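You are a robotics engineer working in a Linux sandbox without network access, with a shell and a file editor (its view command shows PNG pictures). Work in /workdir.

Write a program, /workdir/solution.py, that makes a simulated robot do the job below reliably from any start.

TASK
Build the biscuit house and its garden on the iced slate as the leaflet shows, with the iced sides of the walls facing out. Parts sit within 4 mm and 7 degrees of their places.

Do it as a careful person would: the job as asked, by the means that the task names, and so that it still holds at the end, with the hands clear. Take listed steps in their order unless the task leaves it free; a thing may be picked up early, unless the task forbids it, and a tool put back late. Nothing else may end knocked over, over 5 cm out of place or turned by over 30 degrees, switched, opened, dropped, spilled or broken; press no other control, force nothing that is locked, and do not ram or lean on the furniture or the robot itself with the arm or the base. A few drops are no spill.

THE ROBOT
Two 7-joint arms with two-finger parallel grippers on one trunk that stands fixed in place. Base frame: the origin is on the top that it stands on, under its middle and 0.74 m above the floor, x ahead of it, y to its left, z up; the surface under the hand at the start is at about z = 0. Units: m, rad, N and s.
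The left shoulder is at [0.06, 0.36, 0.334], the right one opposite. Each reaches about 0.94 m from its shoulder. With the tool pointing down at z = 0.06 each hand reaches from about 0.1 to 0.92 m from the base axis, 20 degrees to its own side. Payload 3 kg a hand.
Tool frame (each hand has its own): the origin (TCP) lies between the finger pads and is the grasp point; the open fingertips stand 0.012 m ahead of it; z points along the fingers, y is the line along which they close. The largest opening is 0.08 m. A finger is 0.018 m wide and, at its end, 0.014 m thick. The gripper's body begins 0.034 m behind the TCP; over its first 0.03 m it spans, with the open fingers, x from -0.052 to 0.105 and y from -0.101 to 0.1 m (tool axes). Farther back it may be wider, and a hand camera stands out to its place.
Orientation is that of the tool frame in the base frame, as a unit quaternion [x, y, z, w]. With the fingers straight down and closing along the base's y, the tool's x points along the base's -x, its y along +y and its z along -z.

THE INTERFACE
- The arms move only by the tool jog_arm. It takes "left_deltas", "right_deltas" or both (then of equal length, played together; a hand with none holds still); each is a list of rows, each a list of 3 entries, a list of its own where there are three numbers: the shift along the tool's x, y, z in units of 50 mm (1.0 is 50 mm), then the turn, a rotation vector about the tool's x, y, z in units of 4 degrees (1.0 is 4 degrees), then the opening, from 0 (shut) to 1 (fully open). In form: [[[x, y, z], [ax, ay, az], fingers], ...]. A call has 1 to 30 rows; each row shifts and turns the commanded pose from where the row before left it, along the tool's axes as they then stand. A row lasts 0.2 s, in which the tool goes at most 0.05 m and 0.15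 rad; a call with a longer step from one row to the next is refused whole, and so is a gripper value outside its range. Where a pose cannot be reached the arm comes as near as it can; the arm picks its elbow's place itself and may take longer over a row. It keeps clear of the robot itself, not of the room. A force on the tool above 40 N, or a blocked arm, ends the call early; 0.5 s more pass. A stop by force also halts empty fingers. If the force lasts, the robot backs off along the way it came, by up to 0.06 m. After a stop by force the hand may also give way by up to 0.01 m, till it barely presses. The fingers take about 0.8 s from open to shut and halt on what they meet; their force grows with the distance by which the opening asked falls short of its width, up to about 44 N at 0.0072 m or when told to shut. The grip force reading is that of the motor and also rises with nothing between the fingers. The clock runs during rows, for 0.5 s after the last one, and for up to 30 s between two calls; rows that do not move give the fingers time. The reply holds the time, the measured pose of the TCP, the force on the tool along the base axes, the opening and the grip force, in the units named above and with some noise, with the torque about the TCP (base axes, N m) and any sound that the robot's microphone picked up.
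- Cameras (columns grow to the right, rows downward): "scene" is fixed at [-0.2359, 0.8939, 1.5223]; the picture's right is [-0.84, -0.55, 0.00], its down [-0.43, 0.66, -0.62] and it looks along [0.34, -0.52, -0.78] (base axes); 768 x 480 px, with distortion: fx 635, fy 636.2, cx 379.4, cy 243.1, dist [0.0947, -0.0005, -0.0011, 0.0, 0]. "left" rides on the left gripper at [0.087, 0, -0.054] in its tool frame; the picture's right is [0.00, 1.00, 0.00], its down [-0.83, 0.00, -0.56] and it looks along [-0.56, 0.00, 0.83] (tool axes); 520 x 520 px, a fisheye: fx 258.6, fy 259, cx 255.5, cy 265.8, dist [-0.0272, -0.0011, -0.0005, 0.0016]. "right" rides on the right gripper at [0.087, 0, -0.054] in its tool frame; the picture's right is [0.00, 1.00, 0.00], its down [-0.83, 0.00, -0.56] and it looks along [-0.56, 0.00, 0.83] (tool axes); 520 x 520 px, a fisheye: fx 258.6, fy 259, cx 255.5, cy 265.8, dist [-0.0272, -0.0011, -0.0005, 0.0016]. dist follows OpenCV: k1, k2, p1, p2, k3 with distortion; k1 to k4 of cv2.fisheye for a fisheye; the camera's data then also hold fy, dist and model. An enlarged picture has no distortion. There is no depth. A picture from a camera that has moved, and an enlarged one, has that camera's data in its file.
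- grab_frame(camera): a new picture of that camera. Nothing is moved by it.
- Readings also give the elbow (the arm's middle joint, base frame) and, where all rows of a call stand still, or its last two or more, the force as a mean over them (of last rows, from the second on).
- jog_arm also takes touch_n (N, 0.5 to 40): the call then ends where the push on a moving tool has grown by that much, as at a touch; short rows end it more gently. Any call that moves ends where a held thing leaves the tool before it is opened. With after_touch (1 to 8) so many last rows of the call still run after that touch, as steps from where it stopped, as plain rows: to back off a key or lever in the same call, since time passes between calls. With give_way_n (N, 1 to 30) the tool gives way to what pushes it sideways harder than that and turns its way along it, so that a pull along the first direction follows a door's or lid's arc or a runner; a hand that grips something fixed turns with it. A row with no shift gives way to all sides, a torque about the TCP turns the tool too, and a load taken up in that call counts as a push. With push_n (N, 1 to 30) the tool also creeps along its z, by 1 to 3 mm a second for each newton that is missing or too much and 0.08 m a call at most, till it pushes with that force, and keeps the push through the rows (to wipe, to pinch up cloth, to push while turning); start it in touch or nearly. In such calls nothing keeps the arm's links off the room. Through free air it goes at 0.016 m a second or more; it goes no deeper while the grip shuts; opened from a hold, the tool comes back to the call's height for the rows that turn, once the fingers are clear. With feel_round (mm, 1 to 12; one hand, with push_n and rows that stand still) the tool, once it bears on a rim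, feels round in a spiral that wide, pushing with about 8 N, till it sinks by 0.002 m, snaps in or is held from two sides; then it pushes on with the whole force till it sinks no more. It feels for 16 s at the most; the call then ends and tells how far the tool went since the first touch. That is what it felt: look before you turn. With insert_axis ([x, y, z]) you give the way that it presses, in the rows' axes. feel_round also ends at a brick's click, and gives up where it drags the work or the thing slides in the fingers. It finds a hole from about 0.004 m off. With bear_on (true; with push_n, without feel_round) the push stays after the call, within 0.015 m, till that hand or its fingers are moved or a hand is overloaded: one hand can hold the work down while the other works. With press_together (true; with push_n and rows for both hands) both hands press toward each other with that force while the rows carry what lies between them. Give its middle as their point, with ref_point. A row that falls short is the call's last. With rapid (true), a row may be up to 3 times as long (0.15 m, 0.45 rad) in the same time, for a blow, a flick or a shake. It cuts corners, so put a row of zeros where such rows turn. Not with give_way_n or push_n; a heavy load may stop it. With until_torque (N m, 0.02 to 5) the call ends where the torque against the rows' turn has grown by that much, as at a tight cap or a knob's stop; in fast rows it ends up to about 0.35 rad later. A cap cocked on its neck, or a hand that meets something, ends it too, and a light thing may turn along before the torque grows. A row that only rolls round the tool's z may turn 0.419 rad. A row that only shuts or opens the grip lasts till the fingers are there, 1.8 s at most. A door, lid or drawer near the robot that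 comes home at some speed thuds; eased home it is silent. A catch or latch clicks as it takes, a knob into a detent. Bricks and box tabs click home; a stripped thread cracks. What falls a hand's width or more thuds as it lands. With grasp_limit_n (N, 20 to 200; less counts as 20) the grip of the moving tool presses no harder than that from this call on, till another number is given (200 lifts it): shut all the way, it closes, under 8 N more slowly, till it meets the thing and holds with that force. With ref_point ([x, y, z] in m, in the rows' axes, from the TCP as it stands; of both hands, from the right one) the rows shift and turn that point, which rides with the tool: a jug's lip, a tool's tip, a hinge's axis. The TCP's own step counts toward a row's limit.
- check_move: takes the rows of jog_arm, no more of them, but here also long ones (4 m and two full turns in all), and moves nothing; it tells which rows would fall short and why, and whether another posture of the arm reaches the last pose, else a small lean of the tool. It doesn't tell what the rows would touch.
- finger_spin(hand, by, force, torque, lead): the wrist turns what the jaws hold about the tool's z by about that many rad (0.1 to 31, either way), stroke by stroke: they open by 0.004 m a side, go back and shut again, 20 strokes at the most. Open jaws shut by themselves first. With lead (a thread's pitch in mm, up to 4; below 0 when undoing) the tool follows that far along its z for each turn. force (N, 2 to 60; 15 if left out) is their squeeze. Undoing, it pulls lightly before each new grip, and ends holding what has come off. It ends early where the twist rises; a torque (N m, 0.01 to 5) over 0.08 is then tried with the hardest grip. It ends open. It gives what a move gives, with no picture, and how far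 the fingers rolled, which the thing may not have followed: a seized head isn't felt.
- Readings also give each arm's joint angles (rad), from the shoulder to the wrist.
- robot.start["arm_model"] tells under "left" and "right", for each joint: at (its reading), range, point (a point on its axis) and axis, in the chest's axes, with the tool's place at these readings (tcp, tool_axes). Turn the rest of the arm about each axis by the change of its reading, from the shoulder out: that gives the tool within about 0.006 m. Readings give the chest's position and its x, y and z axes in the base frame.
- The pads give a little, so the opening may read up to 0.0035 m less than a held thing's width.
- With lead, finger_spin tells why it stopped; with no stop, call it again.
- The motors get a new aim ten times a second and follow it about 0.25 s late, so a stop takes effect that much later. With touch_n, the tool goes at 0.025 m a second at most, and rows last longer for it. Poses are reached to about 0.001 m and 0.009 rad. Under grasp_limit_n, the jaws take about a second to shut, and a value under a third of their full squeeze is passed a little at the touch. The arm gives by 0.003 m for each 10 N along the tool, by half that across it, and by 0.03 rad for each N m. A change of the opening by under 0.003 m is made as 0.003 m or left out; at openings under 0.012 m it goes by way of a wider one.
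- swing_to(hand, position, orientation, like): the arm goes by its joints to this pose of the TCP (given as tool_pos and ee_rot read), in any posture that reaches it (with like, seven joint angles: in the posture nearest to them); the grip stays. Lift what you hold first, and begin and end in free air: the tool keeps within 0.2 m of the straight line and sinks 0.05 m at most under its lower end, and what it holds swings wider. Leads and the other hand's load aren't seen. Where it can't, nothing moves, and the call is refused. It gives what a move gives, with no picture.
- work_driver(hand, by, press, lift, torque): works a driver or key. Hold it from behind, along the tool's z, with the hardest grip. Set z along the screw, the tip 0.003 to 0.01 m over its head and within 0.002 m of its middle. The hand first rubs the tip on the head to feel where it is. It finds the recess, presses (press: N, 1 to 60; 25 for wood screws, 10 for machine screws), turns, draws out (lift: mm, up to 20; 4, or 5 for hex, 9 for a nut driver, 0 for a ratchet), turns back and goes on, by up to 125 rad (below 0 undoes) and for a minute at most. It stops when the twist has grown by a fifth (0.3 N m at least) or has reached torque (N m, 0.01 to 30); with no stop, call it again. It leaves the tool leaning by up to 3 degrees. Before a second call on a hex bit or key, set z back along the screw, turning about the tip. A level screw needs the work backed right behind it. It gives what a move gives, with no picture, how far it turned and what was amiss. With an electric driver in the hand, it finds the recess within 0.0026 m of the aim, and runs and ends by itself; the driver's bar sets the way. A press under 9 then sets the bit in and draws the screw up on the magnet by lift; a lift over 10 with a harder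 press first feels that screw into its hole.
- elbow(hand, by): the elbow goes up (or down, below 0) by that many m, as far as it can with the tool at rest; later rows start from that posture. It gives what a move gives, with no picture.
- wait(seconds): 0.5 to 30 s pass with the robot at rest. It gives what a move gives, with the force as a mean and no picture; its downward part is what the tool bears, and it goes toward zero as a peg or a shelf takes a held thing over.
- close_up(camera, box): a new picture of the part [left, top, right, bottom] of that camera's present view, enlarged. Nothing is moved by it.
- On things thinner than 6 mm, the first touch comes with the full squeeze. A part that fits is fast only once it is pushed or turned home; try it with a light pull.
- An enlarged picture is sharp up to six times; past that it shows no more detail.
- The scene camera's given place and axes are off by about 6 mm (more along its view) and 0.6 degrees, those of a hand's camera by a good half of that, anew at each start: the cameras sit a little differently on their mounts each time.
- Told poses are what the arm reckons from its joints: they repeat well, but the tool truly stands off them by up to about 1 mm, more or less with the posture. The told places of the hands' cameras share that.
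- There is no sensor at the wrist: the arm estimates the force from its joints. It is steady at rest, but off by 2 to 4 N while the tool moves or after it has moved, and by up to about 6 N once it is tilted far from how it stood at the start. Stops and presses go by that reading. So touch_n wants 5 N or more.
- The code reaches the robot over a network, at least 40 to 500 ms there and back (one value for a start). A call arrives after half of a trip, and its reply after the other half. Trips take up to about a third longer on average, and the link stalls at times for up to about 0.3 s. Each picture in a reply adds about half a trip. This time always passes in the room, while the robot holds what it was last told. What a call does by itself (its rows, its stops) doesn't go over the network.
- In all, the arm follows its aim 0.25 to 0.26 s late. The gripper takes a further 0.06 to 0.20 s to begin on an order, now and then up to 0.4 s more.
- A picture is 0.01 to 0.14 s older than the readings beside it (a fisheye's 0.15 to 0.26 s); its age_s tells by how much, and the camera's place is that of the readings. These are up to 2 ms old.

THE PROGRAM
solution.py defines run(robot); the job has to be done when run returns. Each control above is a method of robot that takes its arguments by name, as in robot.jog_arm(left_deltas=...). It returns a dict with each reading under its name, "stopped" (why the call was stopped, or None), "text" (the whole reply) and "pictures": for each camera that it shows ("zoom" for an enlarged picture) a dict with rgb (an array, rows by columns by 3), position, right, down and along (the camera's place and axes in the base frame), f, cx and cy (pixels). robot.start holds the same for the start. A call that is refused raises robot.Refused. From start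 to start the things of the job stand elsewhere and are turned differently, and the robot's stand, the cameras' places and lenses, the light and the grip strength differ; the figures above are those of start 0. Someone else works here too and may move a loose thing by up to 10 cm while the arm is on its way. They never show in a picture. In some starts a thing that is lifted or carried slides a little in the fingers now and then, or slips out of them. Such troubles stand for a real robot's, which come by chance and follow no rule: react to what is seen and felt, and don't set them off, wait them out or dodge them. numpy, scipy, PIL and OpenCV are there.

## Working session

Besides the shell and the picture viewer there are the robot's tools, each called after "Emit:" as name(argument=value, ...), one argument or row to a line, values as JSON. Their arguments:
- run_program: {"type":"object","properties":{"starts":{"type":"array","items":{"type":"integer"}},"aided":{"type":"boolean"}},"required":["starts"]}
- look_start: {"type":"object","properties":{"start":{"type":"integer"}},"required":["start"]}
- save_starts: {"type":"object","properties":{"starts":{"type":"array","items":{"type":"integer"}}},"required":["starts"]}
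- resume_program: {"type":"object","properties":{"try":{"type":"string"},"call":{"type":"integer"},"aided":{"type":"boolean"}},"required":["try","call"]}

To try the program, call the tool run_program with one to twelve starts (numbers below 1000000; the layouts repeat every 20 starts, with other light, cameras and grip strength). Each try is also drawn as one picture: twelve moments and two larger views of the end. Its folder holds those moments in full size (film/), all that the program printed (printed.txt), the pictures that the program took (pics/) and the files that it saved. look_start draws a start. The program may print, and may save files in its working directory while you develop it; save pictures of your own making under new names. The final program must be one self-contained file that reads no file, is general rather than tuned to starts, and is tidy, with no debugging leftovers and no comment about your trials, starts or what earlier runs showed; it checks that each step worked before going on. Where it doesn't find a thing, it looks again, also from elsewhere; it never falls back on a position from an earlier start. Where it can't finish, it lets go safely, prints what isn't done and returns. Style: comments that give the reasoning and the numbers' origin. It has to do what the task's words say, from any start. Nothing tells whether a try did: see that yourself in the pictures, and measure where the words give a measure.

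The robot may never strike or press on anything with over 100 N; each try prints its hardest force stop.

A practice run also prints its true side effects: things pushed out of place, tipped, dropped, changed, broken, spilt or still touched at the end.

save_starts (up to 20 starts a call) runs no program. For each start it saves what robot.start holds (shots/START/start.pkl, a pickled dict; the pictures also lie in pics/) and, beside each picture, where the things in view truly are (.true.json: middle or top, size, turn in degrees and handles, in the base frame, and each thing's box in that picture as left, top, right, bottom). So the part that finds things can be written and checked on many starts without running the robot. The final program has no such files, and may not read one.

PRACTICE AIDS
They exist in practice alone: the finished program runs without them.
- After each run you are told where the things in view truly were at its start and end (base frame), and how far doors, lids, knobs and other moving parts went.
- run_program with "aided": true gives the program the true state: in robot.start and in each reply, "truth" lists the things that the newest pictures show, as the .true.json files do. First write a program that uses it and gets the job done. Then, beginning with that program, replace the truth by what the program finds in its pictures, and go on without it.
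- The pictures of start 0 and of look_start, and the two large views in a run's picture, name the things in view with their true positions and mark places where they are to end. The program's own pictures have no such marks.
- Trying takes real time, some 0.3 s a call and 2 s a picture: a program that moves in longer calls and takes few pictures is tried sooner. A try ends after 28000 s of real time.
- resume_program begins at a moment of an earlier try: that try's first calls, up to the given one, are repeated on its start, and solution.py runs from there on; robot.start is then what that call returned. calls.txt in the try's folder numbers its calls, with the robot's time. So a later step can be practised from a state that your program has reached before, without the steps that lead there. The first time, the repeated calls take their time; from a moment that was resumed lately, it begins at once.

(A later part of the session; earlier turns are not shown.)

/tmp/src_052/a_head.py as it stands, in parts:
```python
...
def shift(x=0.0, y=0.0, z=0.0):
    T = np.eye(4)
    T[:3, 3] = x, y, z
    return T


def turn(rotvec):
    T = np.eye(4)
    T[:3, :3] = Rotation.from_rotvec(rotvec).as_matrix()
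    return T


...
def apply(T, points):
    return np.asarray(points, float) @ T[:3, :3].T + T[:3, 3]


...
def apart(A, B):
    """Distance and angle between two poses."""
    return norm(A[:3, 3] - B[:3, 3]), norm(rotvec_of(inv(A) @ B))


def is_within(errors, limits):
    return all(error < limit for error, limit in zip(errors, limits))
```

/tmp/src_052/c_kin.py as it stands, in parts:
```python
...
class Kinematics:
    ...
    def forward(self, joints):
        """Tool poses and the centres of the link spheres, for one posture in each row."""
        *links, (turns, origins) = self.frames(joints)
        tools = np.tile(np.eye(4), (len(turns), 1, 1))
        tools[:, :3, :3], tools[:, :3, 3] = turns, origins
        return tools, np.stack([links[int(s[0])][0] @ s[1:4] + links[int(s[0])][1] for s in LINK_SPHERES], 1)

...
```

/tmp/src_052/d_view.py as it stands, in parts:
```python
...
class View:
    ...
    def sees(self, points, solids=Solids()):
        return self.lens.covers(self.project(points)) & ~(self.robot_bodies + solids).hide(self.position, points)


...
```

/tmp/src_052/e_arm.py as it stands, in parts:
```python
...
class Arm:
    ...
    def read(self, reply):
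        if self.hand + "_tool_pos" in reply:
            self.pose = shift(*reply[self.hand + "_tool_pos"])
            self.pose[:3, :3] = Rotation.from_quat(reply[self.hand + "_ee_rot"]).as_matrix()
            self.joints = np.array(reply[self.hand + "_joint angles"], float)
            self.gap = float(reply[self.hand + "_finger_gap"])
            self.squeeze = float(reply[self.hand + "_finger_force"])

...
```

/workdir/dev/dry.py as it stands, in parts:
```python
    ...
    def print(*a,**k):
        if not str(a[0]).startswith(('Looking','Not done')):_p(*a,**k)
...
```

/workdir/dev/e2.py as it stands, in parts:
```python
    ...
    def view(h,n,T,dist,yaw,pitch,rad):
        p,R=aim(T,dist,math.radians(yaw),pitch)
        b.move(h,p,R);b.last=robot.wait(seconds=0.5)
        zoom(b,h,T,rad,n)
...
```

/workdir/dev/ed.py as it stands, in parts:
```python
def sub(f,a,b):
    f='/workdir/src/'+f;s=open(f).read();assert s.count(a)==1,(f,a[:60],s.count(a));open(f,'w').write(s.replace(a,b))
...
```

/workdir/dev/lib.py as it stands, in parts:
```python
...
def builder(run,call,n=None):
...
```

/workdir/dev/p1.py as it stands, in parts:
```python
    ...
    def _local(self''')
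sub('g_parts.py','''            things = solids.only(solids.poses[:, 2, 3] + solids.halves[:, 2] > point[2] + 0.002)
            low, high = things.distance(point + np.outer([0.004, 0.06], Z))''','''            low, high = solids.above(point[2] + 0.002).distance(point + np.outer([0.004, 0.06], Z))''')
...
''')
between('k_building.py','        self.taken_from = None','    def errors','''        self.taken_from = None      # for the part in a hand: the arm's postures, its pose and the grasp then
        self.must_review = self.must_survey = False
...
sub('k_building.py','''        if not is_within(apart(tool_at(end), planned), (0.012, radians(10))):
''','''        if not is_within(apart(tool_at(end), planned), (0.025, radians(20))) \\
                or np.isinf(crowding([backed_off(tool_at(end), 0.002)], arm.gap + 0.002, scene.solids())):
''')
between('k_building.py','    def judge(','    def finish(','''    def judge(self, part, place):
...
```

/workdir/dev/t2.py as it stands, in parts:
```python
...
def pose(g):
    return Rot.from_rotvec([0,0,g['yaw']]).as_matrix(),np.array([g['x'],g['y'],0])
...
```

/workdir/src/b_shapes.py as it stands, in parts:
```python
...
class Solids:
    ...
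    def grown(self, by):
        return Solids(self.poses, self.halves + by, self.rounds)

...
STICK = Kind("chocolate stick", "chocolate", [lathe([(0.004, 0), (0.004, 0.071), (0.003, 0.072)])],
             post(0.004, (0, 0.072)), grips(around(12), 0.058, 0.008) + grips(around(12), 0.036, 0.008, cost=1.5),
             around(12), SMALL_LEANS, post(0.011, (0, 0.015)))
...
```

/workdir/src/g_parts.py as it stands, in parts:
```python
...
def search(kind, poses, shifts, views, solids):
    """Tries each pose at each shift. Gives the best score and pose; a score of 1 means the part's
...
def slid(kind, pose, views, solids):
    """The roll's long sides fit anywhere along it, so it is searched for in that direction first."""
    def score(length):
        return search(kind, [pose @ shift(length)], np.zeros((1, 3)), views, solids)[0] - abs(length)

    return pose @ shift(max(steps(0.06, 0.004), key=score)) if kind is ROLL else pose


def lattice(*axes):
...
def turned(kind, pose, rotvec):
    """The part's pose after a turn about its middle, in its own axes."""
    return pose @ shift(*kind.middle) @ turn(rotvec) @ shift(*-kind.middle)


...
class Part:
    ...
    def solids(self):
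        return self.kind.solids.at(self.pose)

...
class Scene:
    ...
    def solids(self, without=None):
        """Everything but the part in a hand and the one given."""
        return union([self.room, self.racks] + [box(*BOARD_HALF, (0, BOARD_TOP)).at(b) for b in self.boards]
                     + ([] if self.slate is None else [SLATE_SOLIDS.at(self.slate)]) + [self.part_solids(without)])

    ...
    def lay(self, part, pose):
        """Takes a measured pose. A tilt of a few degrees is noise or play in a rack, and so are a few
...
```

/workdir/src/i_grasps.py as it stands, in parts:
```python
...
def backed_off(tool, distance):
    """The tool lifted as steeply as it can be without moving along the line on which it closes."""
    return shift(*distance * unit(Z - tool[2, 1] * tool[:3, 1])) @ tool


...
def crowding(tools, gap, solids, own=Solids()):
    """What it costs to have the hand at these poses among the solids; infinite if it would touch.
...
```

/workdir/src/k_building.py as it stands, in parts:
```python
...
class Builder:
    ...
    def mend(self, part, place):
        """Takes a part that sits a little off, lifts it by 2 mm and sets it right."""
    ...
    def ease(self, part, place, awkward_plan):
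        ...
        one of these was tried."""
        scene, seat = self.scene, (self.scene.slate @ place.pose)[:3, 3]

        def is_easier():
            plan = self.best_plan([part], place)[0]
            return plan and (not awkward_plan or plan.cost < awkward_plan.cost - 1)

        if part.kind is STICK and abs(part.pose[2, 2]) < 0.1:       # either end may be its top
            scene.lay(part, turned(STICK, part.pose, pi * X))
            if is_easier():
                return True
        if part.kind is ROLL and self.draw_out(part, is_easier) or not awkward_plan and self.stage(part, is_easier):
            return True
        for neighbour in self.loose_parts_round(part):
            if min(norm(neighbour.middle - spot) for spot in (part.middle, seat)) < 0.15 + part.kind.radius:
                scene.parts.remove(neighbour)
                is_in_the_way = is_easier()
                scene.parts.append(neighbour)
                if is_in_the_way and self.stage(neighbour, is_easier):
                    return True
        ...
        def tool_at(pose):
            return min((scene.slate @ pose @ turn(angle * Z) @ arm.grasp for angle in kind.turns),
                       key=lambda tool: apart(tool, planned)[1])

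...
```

```bash
cd /workdir && export OMP_NUM_THREADS=1 && python - <<'E'
exec(open('/workdir/dev/ed.py').read())
sub('k_building.py','''            scene.lay(part, turned(STICK, part.pose, pi * X))
            if is_easier():
                return True
''','''            as_seen = part.pose
            scene.lay(part, turned(STICK, as_seen, pi * X))
            if is_easier():
                return True
            part.pose = as_seen
''')
sub('g_parts.py','''    """The roll's long sides fit anywhere along it, so it is searched for in that direction first."""
    def score(length):
        return search(kind, [pose @ shift(length)], np.zeros((1, 3)), views, solids)[0] - abs(length)
''','''    """The roll's long sides fit anywhere along it, so it is searched for in that direction first.
    What would lie out of sight explains nothing of the pictures."""
    def score(length):
        guess = pose @ shift(length)
        in_sight = np.mean([view.sees(apply(guess, kind.skin), solids) for view in views])
        return in_sight * (search(kind, [guess], np.zeros((1, 3)), views, solids)[0] - 0.2) - abs(length)
''')
sub('k_building.py','''            if not is_within(apart(tool_at(end), planned), (0.025, radians(20))) \\
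                    or np.isinf(crowding([backed_off(tool_at(end), 0.002)], arm.gap + 0.002, scene.solids())):
''','''            tool, solids = tool_at(end), scene.solids().grown(-0.0015)      # half of the palm's margin may go
            if not is_within(apart(tool, planned), (0.025, radians(20))) \\
                    or np.isinf(crowding([backed_off(tool, 0.002)], arm.gap + 0.002, solids)):
''')
E
sed -n '/def grown/,/^$/p' src/b_shapes.py; sed -n '/    def lay/,/^$/p' src/g_parts.py; cat dev/t94.py; cat /tmp/e2.py; cat src/a_head.py
```

```text
    def grown(self, by):
        return Solids(self.poses, self.halves + by, self.rounds)

    def lay(self, part, pose):
        """Takes a measured pose. A tilt of a few degrees is noise or play in a rack, and so are a few
        millimetres between it and the floor. Of all poses that look the same, a part gets the most upright
        one; if it is round and lies, the one with a level y axis, to be gripped along that."""
        kind = part.kind
        if kind is ROLL:
            pose = turned(kind, pose, -math.atan2(pose[2, 1], pose[2, 2]) * X)
        elif kind in STARS + [STICK] and pose[2, 2] < -0.1:
            pose = turned(kind, pose, pi * X)
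        part.pose = pose
        if part.is_upright:
            part.pose = planar(*part.middle, yaw_of(pose)) @ shift(*-kind.middle)
        elif kind.is_round:
            part.pose = pose @ turn(math.atan2(pose[2, 1], pose[2, 0]) * Z)
        points = apply(part.pose, kind.mesh.points)
        over = (points[:, 2] - np.minimum(self.floor(points), self.floor(part.middle))).min()
        if over < 0.003 or abs(over - kind.rest) < 0.003:
            part.pose = raised(part.pose, kind.rest * (over >= 0.003) - over)

exec(open('/workdir/dev/lib.py').read())
runs=sorted(glob.glob('/workdir/runs/04[89]_*'))
for R in runs[int(sys.argv[1])::2]:
    R=R.split('/')[-1];out=[]
    if num(R) in(160,161,162):continue
    L=open('/workdir/runs/%s/log.txt'%R).read()
    for i,nm in ((8,'medium star'),(9,'small star'),(10,'tiny star'),(11,'meringue tip')):
        m=re.search(r'(\d+) == FILL '+nm,L)
        if not m:continue
        b,P=builder(R,int(m[1]));pl=P[i];part=pl.part;r=''
        for a in (-14,-8,8,14):
            part.pose=b.scene.slate@pl.pose@turn(radians(a)*Z)
            way=[raised(pl.pose,.002)]*2+[pl.pose]
            p=b.plan(part,way);r+=' %.0f'%p.cost if p else ' X'
        out.append(r)
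    print(R,' |'.join(out),flush=True)
import sys;sys.path.insert(0,'/workdir/dev')
import lib
from lib import *
lib.note=lambda *w:print('  ',*w,flush=True)
lib.show=lambda T:str(six(T).round(0))
def go(run,call,n=6):
    b,P=builder(run,call);place=next(p for p in P if not p.part);t=time.time()
    print(run,place.kind.name,[(p.kind.name,six(p.pose).round(0)) for p in b.scene.parts if p.kind is place.kind])
    def grip(plan,p):
        b._p=p;b._plan=plan;return True
    def set_down(post,tool): b.scene.lay(b._p,tool@inv(b._plan.grasp))
    def shove(p,g=.005):
        plan,step=plan_shove(b.scene,b.arms,p,g)
        print('   SHOVE',step,g)
        if plan:
            p.pose=shift(*step)@p.pose
            if len(set(b.scene.floor(apply(p.pose,p.kind.mesh.points))))==1 or b.scene.floor(p.middle)>0:p.pose=lying_flat(p)
            b.scene.lay(p,p.pose)
        return bool(plan)
    done=[]
    b.grip=grip;b.lift=lambda a:0;b.set_down=set_down;b.shove=shove
    b.hand_over=lambda plan,place:plan;b.deliver=lambda plan,place:done.append(1)
    for i in range(n):
        try:b.fill(place)
        except Trouble as e:print('   T',e);break
        print('   t',round(time.time()-t),flush=True)
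        if done:break
if __name__=='__main__': go(sys.argv[1],int(sys.argv[2]))
"""Builds the biscuit house and its garden on the iced slate, in the leaflet's order.

The hand cameras are first calibrated on the slate. Every part is then found by its colour,
measured by fitting its outline, taken with a grasp that suits both its rack and its place,
measured again in the fingers together with the slate, and lowered under a force guard.
Lengths are in m, angles in rad, poses are 4x4 matrices in the base frame.
"""
import functools
import heapq
import itertools
import math
from math import pi, radians

import cv2
import numpy as np
from numpy.linalg import inv, norm
from scipy.ndimage import maximum_filter1d
from scipy.optimize import least_squares
from scipy.spatial.transform import Rotation

HANDS = ("left", "right")
OTHER = {"left": "right", "right": "left"}
X, Y, Z = np.eye(3)


class Trouble(Exception):
    """A step did not work; the caller looks again and retries."""


class Impasse(Trouble):
    """There is nothing left to try, unless a new look shows things otherwise."""


def note(*words):
    pass


keep = show = note


# ---------------------------------------------------------------- poses

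def shift(x=0.0, y=0.0, z=0.0):
    T = np.eye(4)
    T[:3, 3] = x, y, z
    return T


def turn(rotvec):
    T = np.eye(4)
    T[:3, :3] = Rotation.from_rotvec(rotvec).as_matrix()
    return T


def planar(x, y, z, yaw=0.0):
    return shift(x, y, z) @ turn(yaw * Z)


def raised(pose, height):
    return shift(z=height) @ pose


def apply(T, points):
    return np.asarray(points, float) @ T[:3, :3].T + T[:3, 3]


def rotvec_of(T):
    return Rotation.from_matrix(T[:3, :3]).as_rotvec()


def yaw_of(T):
    return math.atan2(T[1, 0], T[0, 0])


def unit(v):
    return v / (norm(v, axis=-1, keepdims=True) + 1e-12)


def level(heading):
    return np.array([math.cos(heading), math.sin(heading), 0.0])


def tool_down(heading, lean=0.0):
    """Fingers down, the camera looking along `heading`; a lean above 0 tips the wrist that way."""
    return turn(heading * Z) @ turn((pi + lean) * Y)


def nudge(six):
    """The pose for a shift (first three numbers) and a rotation vector (last three)."""
    return shift(*six[:3]) @ turn(six[3:])


def blend(A, B, share):
    """The pose that lies so far on the straight way from A to B."""
    T = A @ turn(share * rotvec_of(inv(A) @ B))
    T[:3, 3] += share * (B[:3, 3] - A[:3, 3])
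    return T


def apart(A, B):
    """Distance and angle between two poses."""
    return norm(A[:3, 3] - B[:3, 3]), norm(rotvec_of(inv(A) @ B))


def is_within(errors, limits):
    return all(error < limit for error, limit in zip(errors, limits))
```

```bash
cd /workdir && export OMP_NUM_THREADS=1 && cat > /tmp/m1.py <<'E'
exec(open('/workdir/dev/lib.py').read())
for R in ('052_start171','049_start152','052_start170'):
    L=open('/workdir/runs/%s/log.txt'%R).read()
    for i,nm in ((8,'medium star'),(9,'small star'),(10,'tiny star'),(11,'meringue tip')):
        m=re.search(r'(\d+) == FILL '+nm,L)
        if not m:continue
        r=''
        for a in (-10,130):
            b,P=builder(R,int(m[1]));pl=P[i];part=pl.part
            if part in(None,True): continue
            part.pose=b.scene.slate@pl.pose@turn(radians(a)*Z);got=[]
            b.grip=lambda p,q:True;b.put=lambda p,q,w:got.append(p);b.clear_round=lambda p:False
            b.mend(part,pl)
            if got:
                p=got[0];F=lambda q:p.arm.kinematics.forward(q)[0][0]
                r+='  cost %.1f turn %.0f dq %.2f'%(p.cost,np.degrees(apart(F(p.taking[-1]),F(p.putting[-1]))[1]),np.abs(p.taking[-1]-p.putting[-1]).max())
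            else:r+='  X'
        print(R,i,r,flush=True)
E
time python /tmp/m1.py
```

```text
052_start171 8   cost 5.5 turn 10 dq 0.41  cost 5.7 turn 10 dq 0.30
052_start171 9   cost 3.8 turn 10 dq 0.16  cost 3.2 turn 10 dq 0.24
052_start171 10   cost 1.4 turn 10 dq 0.19  cost 1.5 turn 10 dq 0.20
049_start152 8   cost 8.2 turn 10 dq 0.12  X
049_start152 9   cost 5.0 turn 10 dq 0.20  cost 4.4 turn 10 dq 0.17
049_start152 10   cost 2.1 turn 10 dq 0.16  cost 2.1 turn 10 dq 0.12
049_start152 11   cost 1.9 turn 10 dq 0.16  cost 1.8 turn 10 dq 0.45
052_start170 8   cost 5.0 turn 10 dq 0.34  cost 5.2 turn 10 dq 0.13
052_start170 9   cost 2.4 turn 10 dq 0.19  cost 2.4 turn 10 dq 0.13
052_start170 10   cost 1.1 turn 10 dq 0.18  cost 1.2 turn 10 dq 0.18
052_start170 11   cost 1.1 turn 10 dq 0.15  cost 1.0 turn 10 dq 0.15
real	0m41.795s
user	0m41.018s
sys	0m0.760s
```

```bash
cd /workdir && sed -n '95,359p' src/b_shapes.py; sed -n '1,24p' src/c_kin.py
```

```text
    box((0.030, 0.075), 0.010, (-0.066, -0.100)),                               # camera stalk
    box(0.046, 0.095, (-0.100, -0.150))])                                       # flange
PAD_MIDDLE, PAD_END = 0.0035, 0.012     # the pads run from -0.005 to 0.012 along the tool
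MAX_GAP = 0.08


def fingers(gap):
    """Both fingers: a pad 16 mm thick, then a shank that slants outwards."""
    steps = [(0.009, 0.0, 0.016, (-0.005, PAD_END)), (0.010, 0.008, 0.022, (-0.014, -0.005)),
             (0.011, 0.011, 0.027, (-0.034, -0.014))]
    return union(box(x, (side * (gap / 2 + a), side * (gap / 2 + b)), z)
                 for side in (1, -1) for x, a, b, z in steps)


@functools.cache
def finger_skin(gap, spacing=0.004):
    return fingers(gap).skin(spacing)


BODY_SKIN = HAND_BODY.skin(0.009)
COARSE_BODY_SKIN = HAND_BODY.skin(0.035)


# ---------------------------------------------------------------- the parts

class Mesh:
    """Lofts (stacks of anticlockwise rings) with points along their edges, to predict outlines."""

    def __init__(self, lofts, spacing=0.002):
        self.faces = []
        for rings in map(np.array, lofts):
            self.faces += [rings[0][::-1], rings[-1]]
            for low, high in zip(rings, rings[1:]):
                self.faces += [np.array([low[i - 1], low[i], high[i], high[i - 1]])
                               for i in range(len(low))]
        edges = {}
        for face in self.faces:
            normal = unit(np.cross(face, np.roll(face, -1, 0)).sum(0))
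            for a, b in zip(face, np.roll(face, -1, 0)):
                edges.setdefault(tuple(sorted([tuple(a), tuple(b)])), []).append(normal)
        rows = []
        for (a, b), normals in edges.items():
            a, b = np.array(a), np.array(b)
            n = max(1, round(norm(b - a) / spacing))
            rows += [[a + (b - a) * (i + 0.5) / n, unit(b - a), *normals] for i in range(n)]
        self.points, self.tangents, self.normals_a, self.normals_b = np.swapaxes(rows, 0, 1)


def lathe(profile, section=(1.0,) * 24):
    """Rings for (radius, height) pairs; `section` scales the radius round the circle."""
    angles = np.arange(len(section)) * 2 * pi / len(section)
    ring = np.c_[np.cos(angles) * section, np.sin(angles) * section, 0 * angles]
    return [r * ring + z * Z for r, z in profile]


def slab(right_half, thickness):
    """An upright biscuit from the right half of its outline (x, z)."""
    outline = list(right_half) + [(-x, z) for x, z in reversed(right_half) if x > 0]
    return [[(x, y, z) for x, z in outline] for y in (thickness / 2, -thickness / 2)]


class Kind:
    """What is known of one sort of part. Its frame has the origin under its middle and z up;
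    the icing of a wall or gable is on its -y side.

    grips: (frame between the pads, width there, cost). turns: the angles about its z that leave it
    looking the same. leans: those of the tool, in degrees, that suit it. rack: what holds it on its
    board, so high above that as `rest` says; a part without one may lie about anywhere. pinches: for
    a part that 20 N would dent, by how much the opening falls short of its width, try by try.
    """

    def __init__(self, name, colours, lofts, solids, grips, turns, leans, rack=None, rest=0.0, pinches=()):
        self.name, self.colours, self.mesh, self.solids = name, colours, Mesh(lofts), solids
        self.grips, self.turns, self.leans, self.pinches = grips, turns, np.radians(leans), pinches
        self.is_loose, self.is_round = rack is None, len(turns) > 6
        self.rack, self.rest = rack or Solids(), rest
        self.skin = solids.skin(0.012)
        self.middle = (self.mesh.points.max(0) + self.mesh.points.min(0)) / 2
        self.radius = norm(self.mesh.points - self.middle, axis=1).max()
        # It is looked for near its top, where neighbours hide least of it.
        self.slice = 0.008 if self.is_loose else 0.8 * self.mesh.points[:, 2].max()

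    def rack_under(self, pose):
        return self.rack.at(pose) if is_upright(pose) else Solids()


def is_upright(pose):
    return pose[2, 2] > math.cos(radians(4))


def around(n):
    return np.arange(n) * 2 * pi / n


def grips(headings, height, width, x=0.0, cost=0.0):
    return [(planar(x, 0, height, heading), width, cost + 10 * abs(x)) for heading in headings]


def rails(half_length):
    return box(half_length, 0.009, (0, 0.008))


# All sizes below were read off close-ups from several sides, to about 0.3 mm.
ROOF_PITCH = radians(35)
GABLE_OUTLINE = [(0.050, 0), (0.050, 0.036), (0.065, 0.0445), (0.0695, 0.051), (0.0655, 0.0545),
                 (0.0605, 0.048), (0.003, 0.088)]
GABLE_SOLIDS = union([box(0.050, 0.003, (0, 0.055)), box(0.0695, 0.003, (0.040, 0.0545))] + [
    box((0, side * 0.069), 0.003, (-0.030, 0)).at(shift(z=0.089) @ turn(side * ROOF_PITCH * Y))
    for side in (1, -1)])
FENCE_OUTLINE = [(0.025, 0)] + [(0.025 - 0.00625 * i, 0.032 if i % 2 else 0.027) for i in range(5)]
STAR_SECTION = (1.0, 0.925, 0.832, 0.795, 0.832, 0.925) * 6     # every 10 degrees, a point on +x
TIP_SECTION = (0.855, 0.875, 0.95, 1.0, 0.95, 0.875) * 8        # a valley on +x
STAR_THICKNESS = 0.011
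ALONG_X = turn(pi / 2 * Y)
WIDE_LEANS, SMALL_LEANS = (*range(-30, 60, 10), 58), range(-30, 40, 10)
# The pads press with 2 to 4 N for each mm. At about 3 N the jaws may snap shut with their full force,
# so a grip stays well under that (the first two tries only centre the part) or goes straight past it.
LIGHT_PINCH, FIRM_PINCH = (-0.0015, -0.0005, 0.0005), (0.0027,)


def gable(name):
    # It is taken near its top; by a shoulder only from the other hand, whose palm covers the top.
    return Kind(name, "biscuit", [slab(GABLE_OUTLINE, 0.006)], GABLE_SOLIDS,
                [g for x in (0, -0.02, 0.02, -0.057, 0.057)
                 for g in grips(around(2), 0.078 - 0.6 * abs(x), 0.006, x, 1250 * x * x)],
                [0.0], range(-40, 50, 10), rails(0.03))


def star(name, radius):
    # It is best taken across two valleys, where flat pads centre it; else it may turn in the grip.
    askew = [a for i, a in enumerate(around(24)) if i % 4]
    return Kind(name, "green", [lathe([(radius, 0), (radius, STAR_THICKNESS)], STAR_SECTION)],
                post(0.92 * radius, (0, STAR_THICKNESS)),
                grips(around(6), 0.0105, 1.73 * radius) + grips(askew, 0.0105, 1.97 * radius, cost=2.0),
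                around(6), WIDE_LEANS)


def roll_grips(x, cost=0.0):
    # Where the palm lacks room, the hand is tilted round the roll.
    return [(shift(x, 0, 0.007) @ turn(tilt * X) @ planar(0, 0, 0.005, heading), 0.014, cost + 2 * abs(tilt))
            for tilt in np.radians([0, -10, 10]) for heading in around(2)]


DOOR_GABLE, WINDOW_GABLE = gable("door gable"), gable("round window gable")
WALL = Kind("wall", "biscuit", [slab([(0.046, 0), (0.046, 0.052)], 0.006)], box(0.046, 0.003, (0, 0.052)),
            [g for x in (0, -0.015, 0.015, -0.03, 0.03) for g in grips(around(2), 0.046, 0.006, x, 600 * x * x)],
            [0.0], SMALL_LEANS, rails(0.03))
PANELS = DOOR_GABLE, WINDOW_GABLE, WALL
KNOB = 0.017        # the height of the middle of a roof's red knob
ROOF = Kind("roof", "chocolate",
            [[[(0.035, -0.065, z), (0.035, 0.065, z), (-0.035, 0.065, z), (-0.035, -0.065, z)]
              for z in (0, 0.006)]],
            box(0.035, 0.065, (0, 0.006)) + post(0.009, (0.006, 0.026)),
            grips(around(8), KNOB, 0.0172), around(2), (-30, -15, 0, 15, 30),
            box(0.035, 0.065, (-0.008, 0)), rest=0.008, pinches=FIRM_PINCH)
# Points and tangents of the four scalloped lines of icing on a roof, which show better than its edges.
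ROOF_PIPING = np.swapaxes([[(side * (x + 0.004 * math.sin(a % pi)), 0.02 * a / pi, 0.0065),
                            unit(np.array([side * 0.004 * math.cos(a % pi), 0.02 / pi, 0]))]
                           for side in (1, -1) for x in (0.016, 0.028) for a in np.arange(-23.5, 24) * pi / 8], 0, 1)
ROLL_RESTS = 0.04       # it lies on two rests, so far from its middle
ROLL = Kind("wafer roll", "wafer",
            [[apply(shift(z=0.007) @ ALONG_X, r) for r in lathe([(0.007, -0.06), (0.007, 0.06)])]],
            post(0.007, (-0.06, 0.06)).at(shift(z=0.007) @ ALONG_X),
            [g for x in (0, -0.012, 0.012, -0.024, 0.024) for g in roll_grips(x, 3500 * x * x)], around(2), WIDE_LEANS,
            union(box(0.004, 0.013, (-0.007, 0.005)).at(shift(x)) for x in (-ROLL_RESTS, ROLL_RESTS)),
            rest=0.007, pinches=LIGHT_PINCH)
STICK = Kind("chocolate stick", "chocolate", [lathe([(0.004, 0), (0.004, 0.071), (0.003, 0.072)])],
             post(0.004, (0, 0.072)), grips(around(12), 0.058, 0.008) + grips(around(12), 0.036, 0.008, cost=1.5),
             around(12), SMALL_LEANS, post(0.011, (0, 0.015)))
STARS = [star("large star", 0.0285), star("medium star", 0.02375), star("small star", 0.019),
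         star("tiny star", 0.01425)]
# The tip has eight ribs and, like a star, sits best with a valley towards each pad. Beside a board's
# edge the fingers may have to take it higher up, where they hold less of it.
TIP = Kind("meringue tip", "meringue",
           [lathe([(0.011, 0), (0.011, 0.017)], TIP_SECTION) + lathe([(0.010, 0.0171), (0.001, 0.033)], (1.0,) * 48)],
           post(0.010, (0, 0.020)) + post(0.006, (0.020, 0.033)),
           [g for height, cost in ((0.0105, 0.0), (0.015, 0.7), (0.020, 2.5))
            for askew, width in ((0, 0.019), (-1, 0.020), (1, 0.020), (2, 0.0205))
            for g in grips(around(8) + askew * pi / 16, height, width, cost=cost + 3 * abs(askew))],
           around(16), WIDE_LEANS, pinches=LIGHT_PINCH)
SNOWMAN = Kind("snowman", "sugar red chocolate",
               [lathe([(0.0135, 0), (0.0135, 0.018), (0.011, 0.023), (0.010, 0.026), (0.010, 0.0365),
                       (0.0078, 0.040), (0.007, 0.0401), (0.006, 0.048)])],
               post(0.0135, (0, 0.024)) + post(0.010, (0.024, 0.040)) + post(0.007, (0.040, 0.048)),
               grips(around(24), 0.035, 0.020) + grips(around(12), 0.014, 0.027, cost=1.5), around(12), WIDE_LEANS)
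# A fence is taken by its ends, askew where room is short: across its faces the palm would meet the roof.
FENCE = Kind("fence", "wafer", [slab(FENCE_OUTLINE, 0.006)], box(0.025, 0.003, (0, 0.032)),
             [g for a in np.radians([0, -10, 10, -20, 20]) for height in (0.0235, 0.028)
              for g in grips(around(2) + pi / 2 + a, height, 0.050, cost=5 * abs(a) + 100 * (height - 0.0235))],
             around(2), range(-30, 35, 5), rails(0.018))

# The slate's frame: origin under its middle, x along its long side, the fences on its -y side.
SLATE_HALF, SLATE_TOP = (0.130, 0.100), 0.012
ICING_HALF, ICING_TOP = (0.1253, 0.0954), 0.015
SEAT = 0.016        # the floor of the grooves and sockets
HOUSE, FLOOR_HALF, RAIL_TOP = (-0.042, 0.026), (0.0429, 0.0465), 0.025
SOCKET, SOCKET_TOP, SOCKET_BORE = (0.090, 0.030), 0.028, 0.0042
RING, RING_TOP, RING_BORE = (0.085, -0.062), 0.021, 0.0142
FENCE_SLOTS, FENCE_SLOT_HALF, FENCE_RAIL_TOP = [(-0.088, -0.080), (0.004, -0.080)], (0.0253, 0.0032), 0.023
SLATE_SOLIDS = union([box(*SLATE_HALF, (0, ICING_TOP)),
                      box(0.056, 0.059, (ICING_TOP, RAIL_TOP)).at(shift(*HOUSE)),
                      post(0.011, (ICING_TOP, SOCKET_TOP)).at(shift(*SOCKET)),
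                      post(0.019, (ICING_TOP, RING_TOP)).at(shift(*RING))]
                     + [box(0.031, 0.009, (ICING_TOP, FENCE_RAIL_TOP)).at(shift(*s)) for s in FENCE_SLOTS])
BOARD_HALF, BOARD_TOP = (0.140, 0.130), 0.010


HOVER = 0.012       # a held part is measured so far above the mouth of its place
STICK_TOP = SEAT + 0.072


class Place:
    """Where a part belongs on the slate, and its way there: it is measured at the first pose,
    lined up 3 mm over the mouth, which lies `depth` above its seat, and let go `drop` above that."""

    def __init__(self, kind, pose, depth, drop=0.0):
        self.kind, self.pose = kind, pose
        self.part, self.is_done = None, False       # what sits there, and whether it sits well enough
        self.way = [raised(pose, height) for height in (depth + HOVER, depth + 0.003, drop)]
        self.is_slot = abs(pose[2, 3] - SEAT) < 1e-6
        self.is_in_tree = math.dist(pose[:2, 3], SOCKET) < 1e-6
        self.failures = []      # the arms and grasps with which it could not be filled
        self.mendings = self.shoves = 0
        self.is_deferred = False        # behind the other places of its step


def wall_place(house, side):
    # A wall has only 0.5 mm of play between the gables, whose edges are 60 mm high there. So it
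    # goes down between them askew, which leaves 3 mm, and is straightened over its groove.
    place = Place(WALL, house @ planar(side * 0.0466, 0, 0, side * pi / 2), RAIL_TOP - SEAT)
    askew = house @ planar(side * 0.028, 0, 0, side * pi / 2 + radians(23))
    place.way[:1] = [raised(askew, 0.095), raised(askew, 0.020)]
    return place


def roof_place(house, side):
    # A roof's lower edge rests in the corner of the gables' hooks, which are 8 mm high. It comes
    # down 3 mm uphill of them, and is let go 1 mm from them and 1 mm above the gables.
    slope = house @ shift(side * 0.0605, 0, 0.048) @ turn(side * ROOF_PITCH * Y)
    place = Place(ROOF, slope @ shift(-side * 0.035), 0)
    place.way = [place.pose @ shift(-side * uphill, 0, above)
                 for uphill, above in ((0.003, 0.018), (0.003, 0.004), (0.001, 0.001))]
    return place


def tree_place(kind, tier):
    # An upright hand's palm, 48 mm above a held star's underside, must stay 4 mm over the stick's top.
    # So far every grasp gets; how much lower a leaning one does is worked out once it is known.
    seat = SOCKET_TOP + tier * STAR_THICKNESS
    return Place(kind, shift(*SOCKET, seat), STICK_TOP - seat, max(0.0007, STICK_TOP - 0.044 - seat))


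def leaflet():
    """The places in the order of the leaflet's steps 2 to 10 (step 1 is the slate itself)."""
    house, groove = shift(*HOUSE, SEAT), RAIL_TOP - SEAT
    return [[Place(WINDOW_GABLE, house @ planar(0, 0.0501, 0, pi), groove),
             Place(DOOR_GABLE, house @ planar(0, -0.0501, 0), groove)],
            [wall_place(house, side) for side in (1, -1)],
            [roof_place(house, side) for side in (1, -1)],
            # The roll lies in the notch between the roofs; the fingertips must stay above them.
            [Place(ROLL, house @ planar(0, 0, 0.0888, pi / 2), 0.005, 0.003)],
            [Place(STICK, shift(*SOCKET, SEAT), SOCKET_TOP - SEAT)],
            *([tree_place(kind, tier)] for tier, kind in enumerate(STARS + [TIP])),
            [Place(FENCE, shift(*slot, SEAT), FENCE_RAIL_TOP - SEAT) for slot in FENCE_SLOTS]
            + [Place(SNOWMAN, shift(*RING, SEAT), RING_TOP - SEAT)]]

# ---------------------------------------------------------------- the arms' kinematics

# Link vectors with all joints at zero, from robot.start["arm_model"]; the left arm counts its
# joints 1, 3, 5 and 7 the other way round.
UPPER_ARM, FOREARM, WRIST = np.array([[0.0825, 0, 0.316], [-0.0825, 0, 0.384], [-0.088, 0, 0.207]])
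SENSE = {"left": np.array([-1, 1, -1, 1, -1, 1, -1.0]), "right": np.ones(7)}
# Spheres round the links: (frame, x, y, z, radius). Frames: 0 base, 1 shoulder, 2 upper arm,
# 3 elbow, 4 forearm (from the wrist), 5 wrist.
LINK_SPHERES = np.array([
    (0, 0, 0, -0.28, 0.085), (0, -0.07, 0, -0.28, 0.08), (0, 0, 0, -0.18, 0.065), (0, 0, 0, -0.09, 0.072),
    (1, 0, 0.07, 0, 0.06), (1, 0, -0.07, 0, 0.06),
    (2, 0, 0, 0.09, 0.07), (2, 0, 0, 0.17, 0.063), (2, 0.02, 0, 0.25, 0.065),
    (3, 0, 0.055, 0, 0.058), (3, 0, -0.055, 0, 0.058),
    (4, 0, 0, -0.29, 0.062), (4, 0, 0, -0.21, 0.062), (4, 0, 0.035, -0.11, 0.06), (4, 0, -0.035, -0.11, 0.06),
    (4, 0, 0.07, 0, 0.055), (4, 0, -0.07, 0, 0.055),
    (5, 0, 0, 0, 0.056), (5, -0.088, 0, -0.02, 0.052), (5, -0.088, 0, 0.05, 0.048)])
RADII = LINK_SPHERES[:, 4]
TRUNK_LINKS, FOREARM_LINKS, WRIST_LINKS, MOVING_LINKS = slice(0, 9), slice(11, 13), slice(15, 20), slice(4, 20)
# The robot's camera mast between the arms, from pictures: its foot, a plate, its pole and its head.
MAST = union([post(0.05, (0, 0.09)), box((-0.105, 0.07), 0.024, (0.088, 0.104)), post(0.03, (0, 0.9)),
              box(0.12, 0.12, (0.82, 1.1))])
```

```bash
cd /workdir && sed -n '235,459p' src/g_parts.py; grep -n '#\|"""' src/d_view.py src/f_slate.py | cut -d: -f3- | cut -c1-170
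```

```text
        for _ in range(0 if kind.is_loose else 2):      # a long part's spot may be far off along it
            score, pose = search(kind, slightly_turned(kind, pose), shifts, views, solids + kind.rack_under(pose))
        if score > max(0.12, 0.8 * best[0]):
            lift, tilt = (0.0005, 0.02) if pose[2, 2] > 0.999 else (0.005, 0.2)
            for _ in range(1 if kind.is_loose or tilt < 0.1 else 2):
                pose, agreed = refine(kind, pose, views, [0.005, 0.005, lift, tilt, tilt, 0.1],
                                      solids + kind.rack_under(pose))
            rating = quality(kind, pose, agreed, views, solids + kind.rack_under(pose)) * (0.9 if rank else 1)
            best = max(best, (rating, pose), key=lambda fit: fit[0])
    return best


def decoration(part, views, solids):
    """The shares of icing and of red on a biscuit's front (first row) and back, and the icing's mean
    height over a wall's middle."""
    x, z = (a.ravel() for a in np.meshgrid(steps(0.033, 0.001), steps(0.018, 0.001)))
    rows = []
    for side in (-1, 1):
        points = apply(part.pose, WALL.middle + np.c_[x, np.full(x.size, side * 0.004), z])
        totals = np.array([0, 0, 0, 100.0])
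        for view in views:
            facing = unit(view.position - part.middle) @ part.pose[:3, 1] * side
            if facing > 0.15:
                seen = view.sees(points, solids)
                white, red = (sample(view.likeness(name), view.project(points)) * seen for name in ("sugar", "red"))
                weight = facing * (0.001 / view.pixel_size(part.middle)) ** 2
                totals += weight * np.array([white.sum(), red.sum(), white @ z, seen.sum()])
        rows.append(totals[:3] / [totals[3], totals[3], totals[0] + 1])
    return np.hsplit(np.array(rows), [2])


def find_boards(views):
    """The two boards that the parts come on, by their paler wood."""
    def pattern(x, y):
        inside = within(x, y, BOARD_HALF) & ~within(x, y, BOARD_HALF, -0.015)
        band = within(x, y, BOARD_HALF, 0.015) & ~within(x, y, BOARD_HALF)
        return inside / inside.sum() - band / band.sum()

    paler = evidence(views, "board", BOARD_TOP) - evidence(views, "table", BOARD_TOP)
    scores, yaws = match_pattern(paler, pattern, np.radians(np.arange(0, 180, 1.5)), 0.215)
    return [best_spot(np.where(side * BENCH[..., 1] > 0, scores, -1), yaws) for side in (1, -1)]


def find_table_edges(views, boards):
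    """The y at which the table's wood ends, going outwards from the left and from the right board."""
    xs, ys = BENCH[:, 0, 0], BENCH[0, :, 1]
    is_wood = np.median(evidence(views, "table board wafer biscuit", 0.0)[(0.15 < xs) & (xs < 0.5)], 0) > 0.25
    return [side * np.min(side * ys[~is_wood & (side * (ys - board[1, 3]) > BOARD_HALF[1] + 0.03)], initial=0.66)
            for side, board in zip((1, -1), boards)]


# ---------------------------------------------------------------- what stands where

class Part:
    def __init__(self, kind, pose):
        self.kind, self.pose = kind, pose
        self.place = None       # set once it sits at its place on the slate

    @property
    def middle(self):
        return apply(self.pose, self.kind.middle)

    @property
    def solids(self):
        return self.kind.solids.at(self.pose)

    @property
    def is_upright(self):
        return is_upright(self.pose)


def furniture(far, right):
    """The fixed things round the bench, measured from the boards' far edge and the table's right one."""
    return union([
        box((-1, 1), (-1, -0.009), (0, 0.109)), box((-1, 1), (-1, -0.07), (0, 0.28)),     # counter, things on it
        box((0.20, 1), (-1, 0.17), (0, 2)),                                               # wall
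        box((0, 1), (-1, 0), (0.54, 2)), box((0.06, 1), (-1, -0.05), (0.42, 2)),          # shelves, brackets
        box((0.05, 0.25), (0.09, 0.24), (0, 0.045)), box((0.09, 0.25), (0.24, 0.33), (0, 0.045)),     # cloth
        box((0.010, 0.25), (0.33, 0.62), (0, 0.085)),                                     # basket
        box((0, 0.1), (0.62, 1.07), (0, 0.305)).at(shift(0.035) @ turn(radians(31) * Y))  # leaflet
    ]).at(shift(far, right))


class Scene:
    """All that is known to stand on and round the bench."""

    def __init__(self, arms):
        # The arms' columns are 0.085 in radius, and the robot keeps its hands 0.025 away from them.
        self.columns = MAST + union(post(0.108, (0, 0.4)).at(shift(*arm.kinematics.shoulder[:2])) for arm in arms)
        self.slate, self.boards, self.racks, self.parts = None, [], Solids(), []
        self.first_views, self.first_solids = [], Solids()
        self.dead_ends = []     # the poses that an arm has failed to reach, each with that arm
        self.area = self.left_edge = None       # the spots of the bench where a part may lie, and its end
        # Until the bench has been seen, the hands stay high and away from its far side and its right.
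        self.room = union([box((0, 1.2), 1.2, (-0.1, 0.13)), box((0.58, 1.2), 1.2, (0, 0.27)),
                           box(1.2, (-1.2, -0.54), (0, 0.28)), box((0.65, 1.2), (-1.2, -0.30), (0, 2)),
                           box((0.45, 1.2), (-1.2, -0.50), (0.54, 2))])

    def read_bench(self, views):
        self.boards = find_boards(views)
        self.left_edge, right = find_table_edges(views, self.boards)
        self.room = furniture(max(board[0, 3] for board in self.boards) + BOARD_HALF[0], right)
        self.area = (self.room + self.columns.grown(-0.02)).distance(BENCH + 0.02 * Z) > 0
        self.area &= BENCH[..., 1] < self.left_edge
        self.room += box(1.2, 1.2, (-0.1, 0))

    def set_slate(self, pose):
        """What is built moves with the slate."""
        for part in self.parts:
            if part.place:
                part.pose = pose @ inv(self.slate) @ part.pose
        self.slate = pose

    def solids(self, without=None):
        """Everything but the part in a hand and the one given."""
        return union([self.room, self.racks] + [box(*BOARD_HALF, (0, BOARD_TOP)).at(b) for b in self.boards]
                     + ([] if self.slate is None else [SLATE_SOLIDS.at(self.slate)]) + [self.part_solids(without)])

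    def part_solids(self, without=None):
        return union(part.solids for part in self.parts if part is not without)

    def trunk(self):
        """The stick, once it stands in its socket."""
        return next((part for part in self.parts if part.place and part.kind is STICK), None)

    def floor(self, points):
        """The height of table, board or icing under a point, or under each of several."""
        tops = [(board, BOARD_HALF, BOARD_TOP) for board in self.boards] + [(self.slate, ICING_HALF, ICING_TOP)]
        return np.max([top * within(*apply(inv(pose), points).T[:2], half) for pose, half, top in tops], 0)

    def lay(self, part, pose):
        """Takes a measured pose. A tilt of a few degrees is noise or play in a rack, and so are a few
        millimetres between it and the floor. Of all poses that look the same, a part gets the most upright
        one; if it is round and lies, the one with a level y axis, to be gripped along that."""
        kind = part.kind
        if kind is ROLL:
            pose = turned(kind, pose, -math.atan2(pose[2, 1], pose[2, 2]) * X)
        elif kind in STARS + [STICK] and pose[2, 2] < -0.1:
            pose = turned(kind, pose, pi * X)
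        part.pose = pose
        if part.is_upright:
            part.pose = planar(*part.middle, yaw_of(pose)) @ shift(*-kind.middle)
        elif kind.is_round:
            part.pose = pose @ turn(math.atan2(pose[2, 1], pose[2, 0]) * Z)
        points = apply(part.pose, kind.mesh.points)
        over = (points[:, 2] - np.minimum(self.floor(points), self.floor(part.middle))).min()
        if over < 0.003 or abs(over - kind.rest) < 0.003:
            part.pose = raised(part.pose, kind.rest * (over >= 0.003) - over)

    def free_spots(self, part):
        """Level spots on the bench with the most room round them, within one arm's sweep (0.7) of the part.
        A wall or gable is too large for those; across a pair of rails, its edges are free all round."""
        solids, spots = self.solids(without=part) + self.columns, []
        if part.kind in PANELS:
            racks = self.racks.only((self.racks.halves == WALL.rack.halves).all(1))
            return sorted(racks.poses[:, :3, 3] + racks.halves * Z, key=lambda top: -solids.above(0.05).distance(top))
        radius = norm((apply(part.pose, part.kind.mesh.points) - part.middle)[:, :2], axis=1).max() + 0.015
        for point in lattice(np.arange(0.21, 0.47, 0.02), np.arange(-0.52, 0.53, 0.02), [0.0]):
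            floors = set(self.floor(disc(point, radius)))
            point[2] = max(floors)
            low, high = solids.above(point[2] + 0.002).distance(point + np.outer([0.004, 0.06], Z))
            if len(floors) == 1 and point[2] < ICING_TOP and low > radius and point[1] + 2 * radius < self.left_edge:
                spots.append((min(low, 0.07) + min(high, 0.15), tuple(point)))
        best = []
        for _, point in sorted(spots, reverse=True):
            if abs(point[1] - part.middle[1]) < 0.7 and all(math.dist(point, other) > 0.07 for other in best):
                best.append(point)
        return best

    def likely_stances(self, kinds, views):
        """Where the colours seen on the bench suggest these parts, as (kind, stances)."""
        maps = {}
        for kind in dict.fromkeys(kinds):
            key = kind.colours, kind.slice + kind.rest + (BOARD_TOP / 2 if kind.is_loose else BOARD_TOP)
            if key not in maps:
                maps[key] = evidence(views, *key, [p for p in self.parts if p.kind.colours == kind.colours])
            # Any dark speck resembles the thin stick, while nothing else is as green as a star.
            count = sum(k.colours == kind.colours for k in kinds) + (15 if kind is STICK else 1 if kind in STARS else 3)
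            for spot in likely_spots(kind, maps[key], self.area, count):
                at_step = len(set(self.floor(disc(spot[:3, 3], kind.radius + 0.006)))) > 1
                yield kind, stances_at(kind, raised(spot, self.floor(spot[:3, 3])), at_step)

    def fallen_stances(self, kinds, views):
        """The same for parts that may lie in any way, even on other things."""
        heights = self.floor(BENCH).T.copy()
        skin = (self.racks + SLATE_SOLIDS.at(self.slate) + self.part_solids()).grown(-0.001).skin(0.002)
        np.maximum.at(heights.ravel(), np.ravel_multi_index(np.int32((skin - BENCH[0, 0]) / CELL + 0.5).T[:2],
                                                           heights.shape, "clip"), skin[:, 2])
        for kind in dict.fromkeys(kinds):
            for pose in fallen_poses(kind, evidence(views, kind.colours, LAYERS, self.parts), self.area, heights, 6):
                sides = [pose, turned(kind, pose, pi * Y)]
                if kind is ROOF:        # only its knob tells which side is which
                    sides = [max(sides, key=lambda side: share_of("red", apply(side, [KNOB * Z]), views))]
                yield kind, [[side] for side in sides[:2 if kind is FENCE else 1]]

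    def remember(self, views):
        """Keeps what the bench was like before anything was taken: each upright part stood in its rack."""
        self.first_views, self.first_solids = views, self.part_solids()
        self.racks = union(part.kind.rack_under(part.pose) for part in self.parts
                           if self.floor(part.middle) == BOARD_TOP)

    def is_background(self, part):
        """Whether the first views show something like this already, at a spot where no part was then."""
        views = [view for view in self.first_views if view.sees(part.middle[None])[0]]
        return (self.first_solids.distance(part.middle) > 0.01
                and search(part.kind, [part.pose], lattice(*[steps(0.002, 0.002)] * 3), views, self.first_solids)[0] > 0.3)

    def find(self, kinds, candidates, views, least):
        """Adds as many of these parts as it finds with at least this quality; a kind may come twice.
        The best fits choose first, so that no wall is taken for a piece of a gable, nor a small
        star for a large one."""
        taken = self.part_solids()
        fits = [(*examine(kind, stances, views, taken), kind) for kind, stances in candidates if kind in kinds]
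        fits = [(rating / (1 + self.is_background(Part(kind, pose))), pose, kind) for rating, pose, kind in fits
                if rating > least]
        found, missing = [], list(kinds)
        for rating, pose, kind in sorted(fits, key=lambda fit: -fit[0]):
            part = Part(kind, pose)
            # Any edge of a roof would pass for the stick.
            roofs = union(other.solids for other in self.parts if (kind, other.kind) == (STICK, ROOF)).grown(0.008)
            is_new = kind in missing and (self.part_solids(self.trunk()) + roofs).distance(part.middle) > 0.003
            note("fit", kind.name, round(rating, 2), pose[:3, 3].round(4), is_new and rating > least)
            if is_new and rating > least:
                self.lay(part, pose)
                found.append(part)
# ---------------------------------------------------------------- pictures
IMAGE_CIRCLE = 270      # px; the fisheye's picture is black beyond about 285
FISHEYE_OFFSET = (-0.4, -0.13)      # px; by this much it differs from its own enlargements
# Colours with the icing taken as white: log(R/G), log(G/B) and log(G), then the spread of each.
# They were measured on the parts and the bench under several lights, and hardly differ between those.
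    """A hand camera's projection: the fisheye, or the plain pinhole of an enlarged picture."""
    """The image at these pixels, interpolated. (OpenCV takes 32767 points a row at most.)"""
    """A picture with its camera, and the robot's own bodies as they stood when it was taken."""
        """1 where the picture shows the room, 0 where the robot is in the way."""
        """For each colour, how likely each pixel is to be of it rather than of any other."""
        burnt = smooth[..., [0, 1, 1]] > 249       # there the true numbers may be any amount higher
        total = sum(density.values()) + 15      # the rest: a colour that is none of these
        for name in ("wafer", "meringue"):      # only their red tells these two apart
        """What one pixel measures at that point."""
    """A hand camera: where it is said to sit on the tool, and what calibration adds to that."""
        """The square of the fisheye's picture that holds these points; 90 px is the sharpest."""
# ---------------------------------------------------------------- fitting models to edges
    """The pixels of edge points, and the edge's outward normals in the picture."""
    """The image across each edge point, from inside to outside, averaged a little along the edge.
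    Gives the points' pixels, their normals, the offsets along those, and the values there."""
    """The rise over 1.5 px along each profile."""
    """The edge points of a model that one view has in sight, and where it shows them.
    """
        # An edge is good to 0.3 px and the models to 0.25 mm; wide searches are trusted less.
        """How far off the model is at this pose, in units of the expected spread."""
    """The numbers for which the models' `poses` lie on the most edges. Random trials that narrow
    down, unlike a descent, don't get caught on a neighbouring edge."""
    """Residuals whose squares add up to Cauchy's loss, so that wrong matches count little.
    Neighbouring edge points err together: about four of them are worth one measurement."""
    """The numbers that make the residuals least, each held near zero by its expected spread."""
# ---------------------------------------------------------------- the slate and the cameras' calibration
                             indexing="ij"), -1)[:, :, 0]      # where the hands can work on the table
    """An image of the view laid on the bench at this height, and where that holds."""
    """For each spot of the bench, how well a pattern of weights fits the image, and at which turn."""
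    """White icing, a darker band round it, and the house's dark groove, which tells the ends apart."""
    """The slate's rough pose. Blue light sets the icing off from all the wood."""
    """The slate's edges as seen from a point in its frame: points, tangents, outward directions
    rounded rims. The heights come from one joint fit to pictures from all sides."""
    """Looks for the slate's edges within `reach` (m) of where they should be."""
    """The share of the edge points in sight that the pictures show where this pose puts them."""
    """The slate's pose as this one view shows it, and how well it agrees. Height and tilt give a
    little, since each posture of the arm has its own error of up to 1 mm."""
    """Finds the camera's true place on the hand, at which all views agree on the slate's pose;
    gives that pose. The robot's data allow for about 3.5 mm and 0.35 degrees."""
    """The icing's colour. Where the picture is burnt out, its shaded parts still give the hue."""
```

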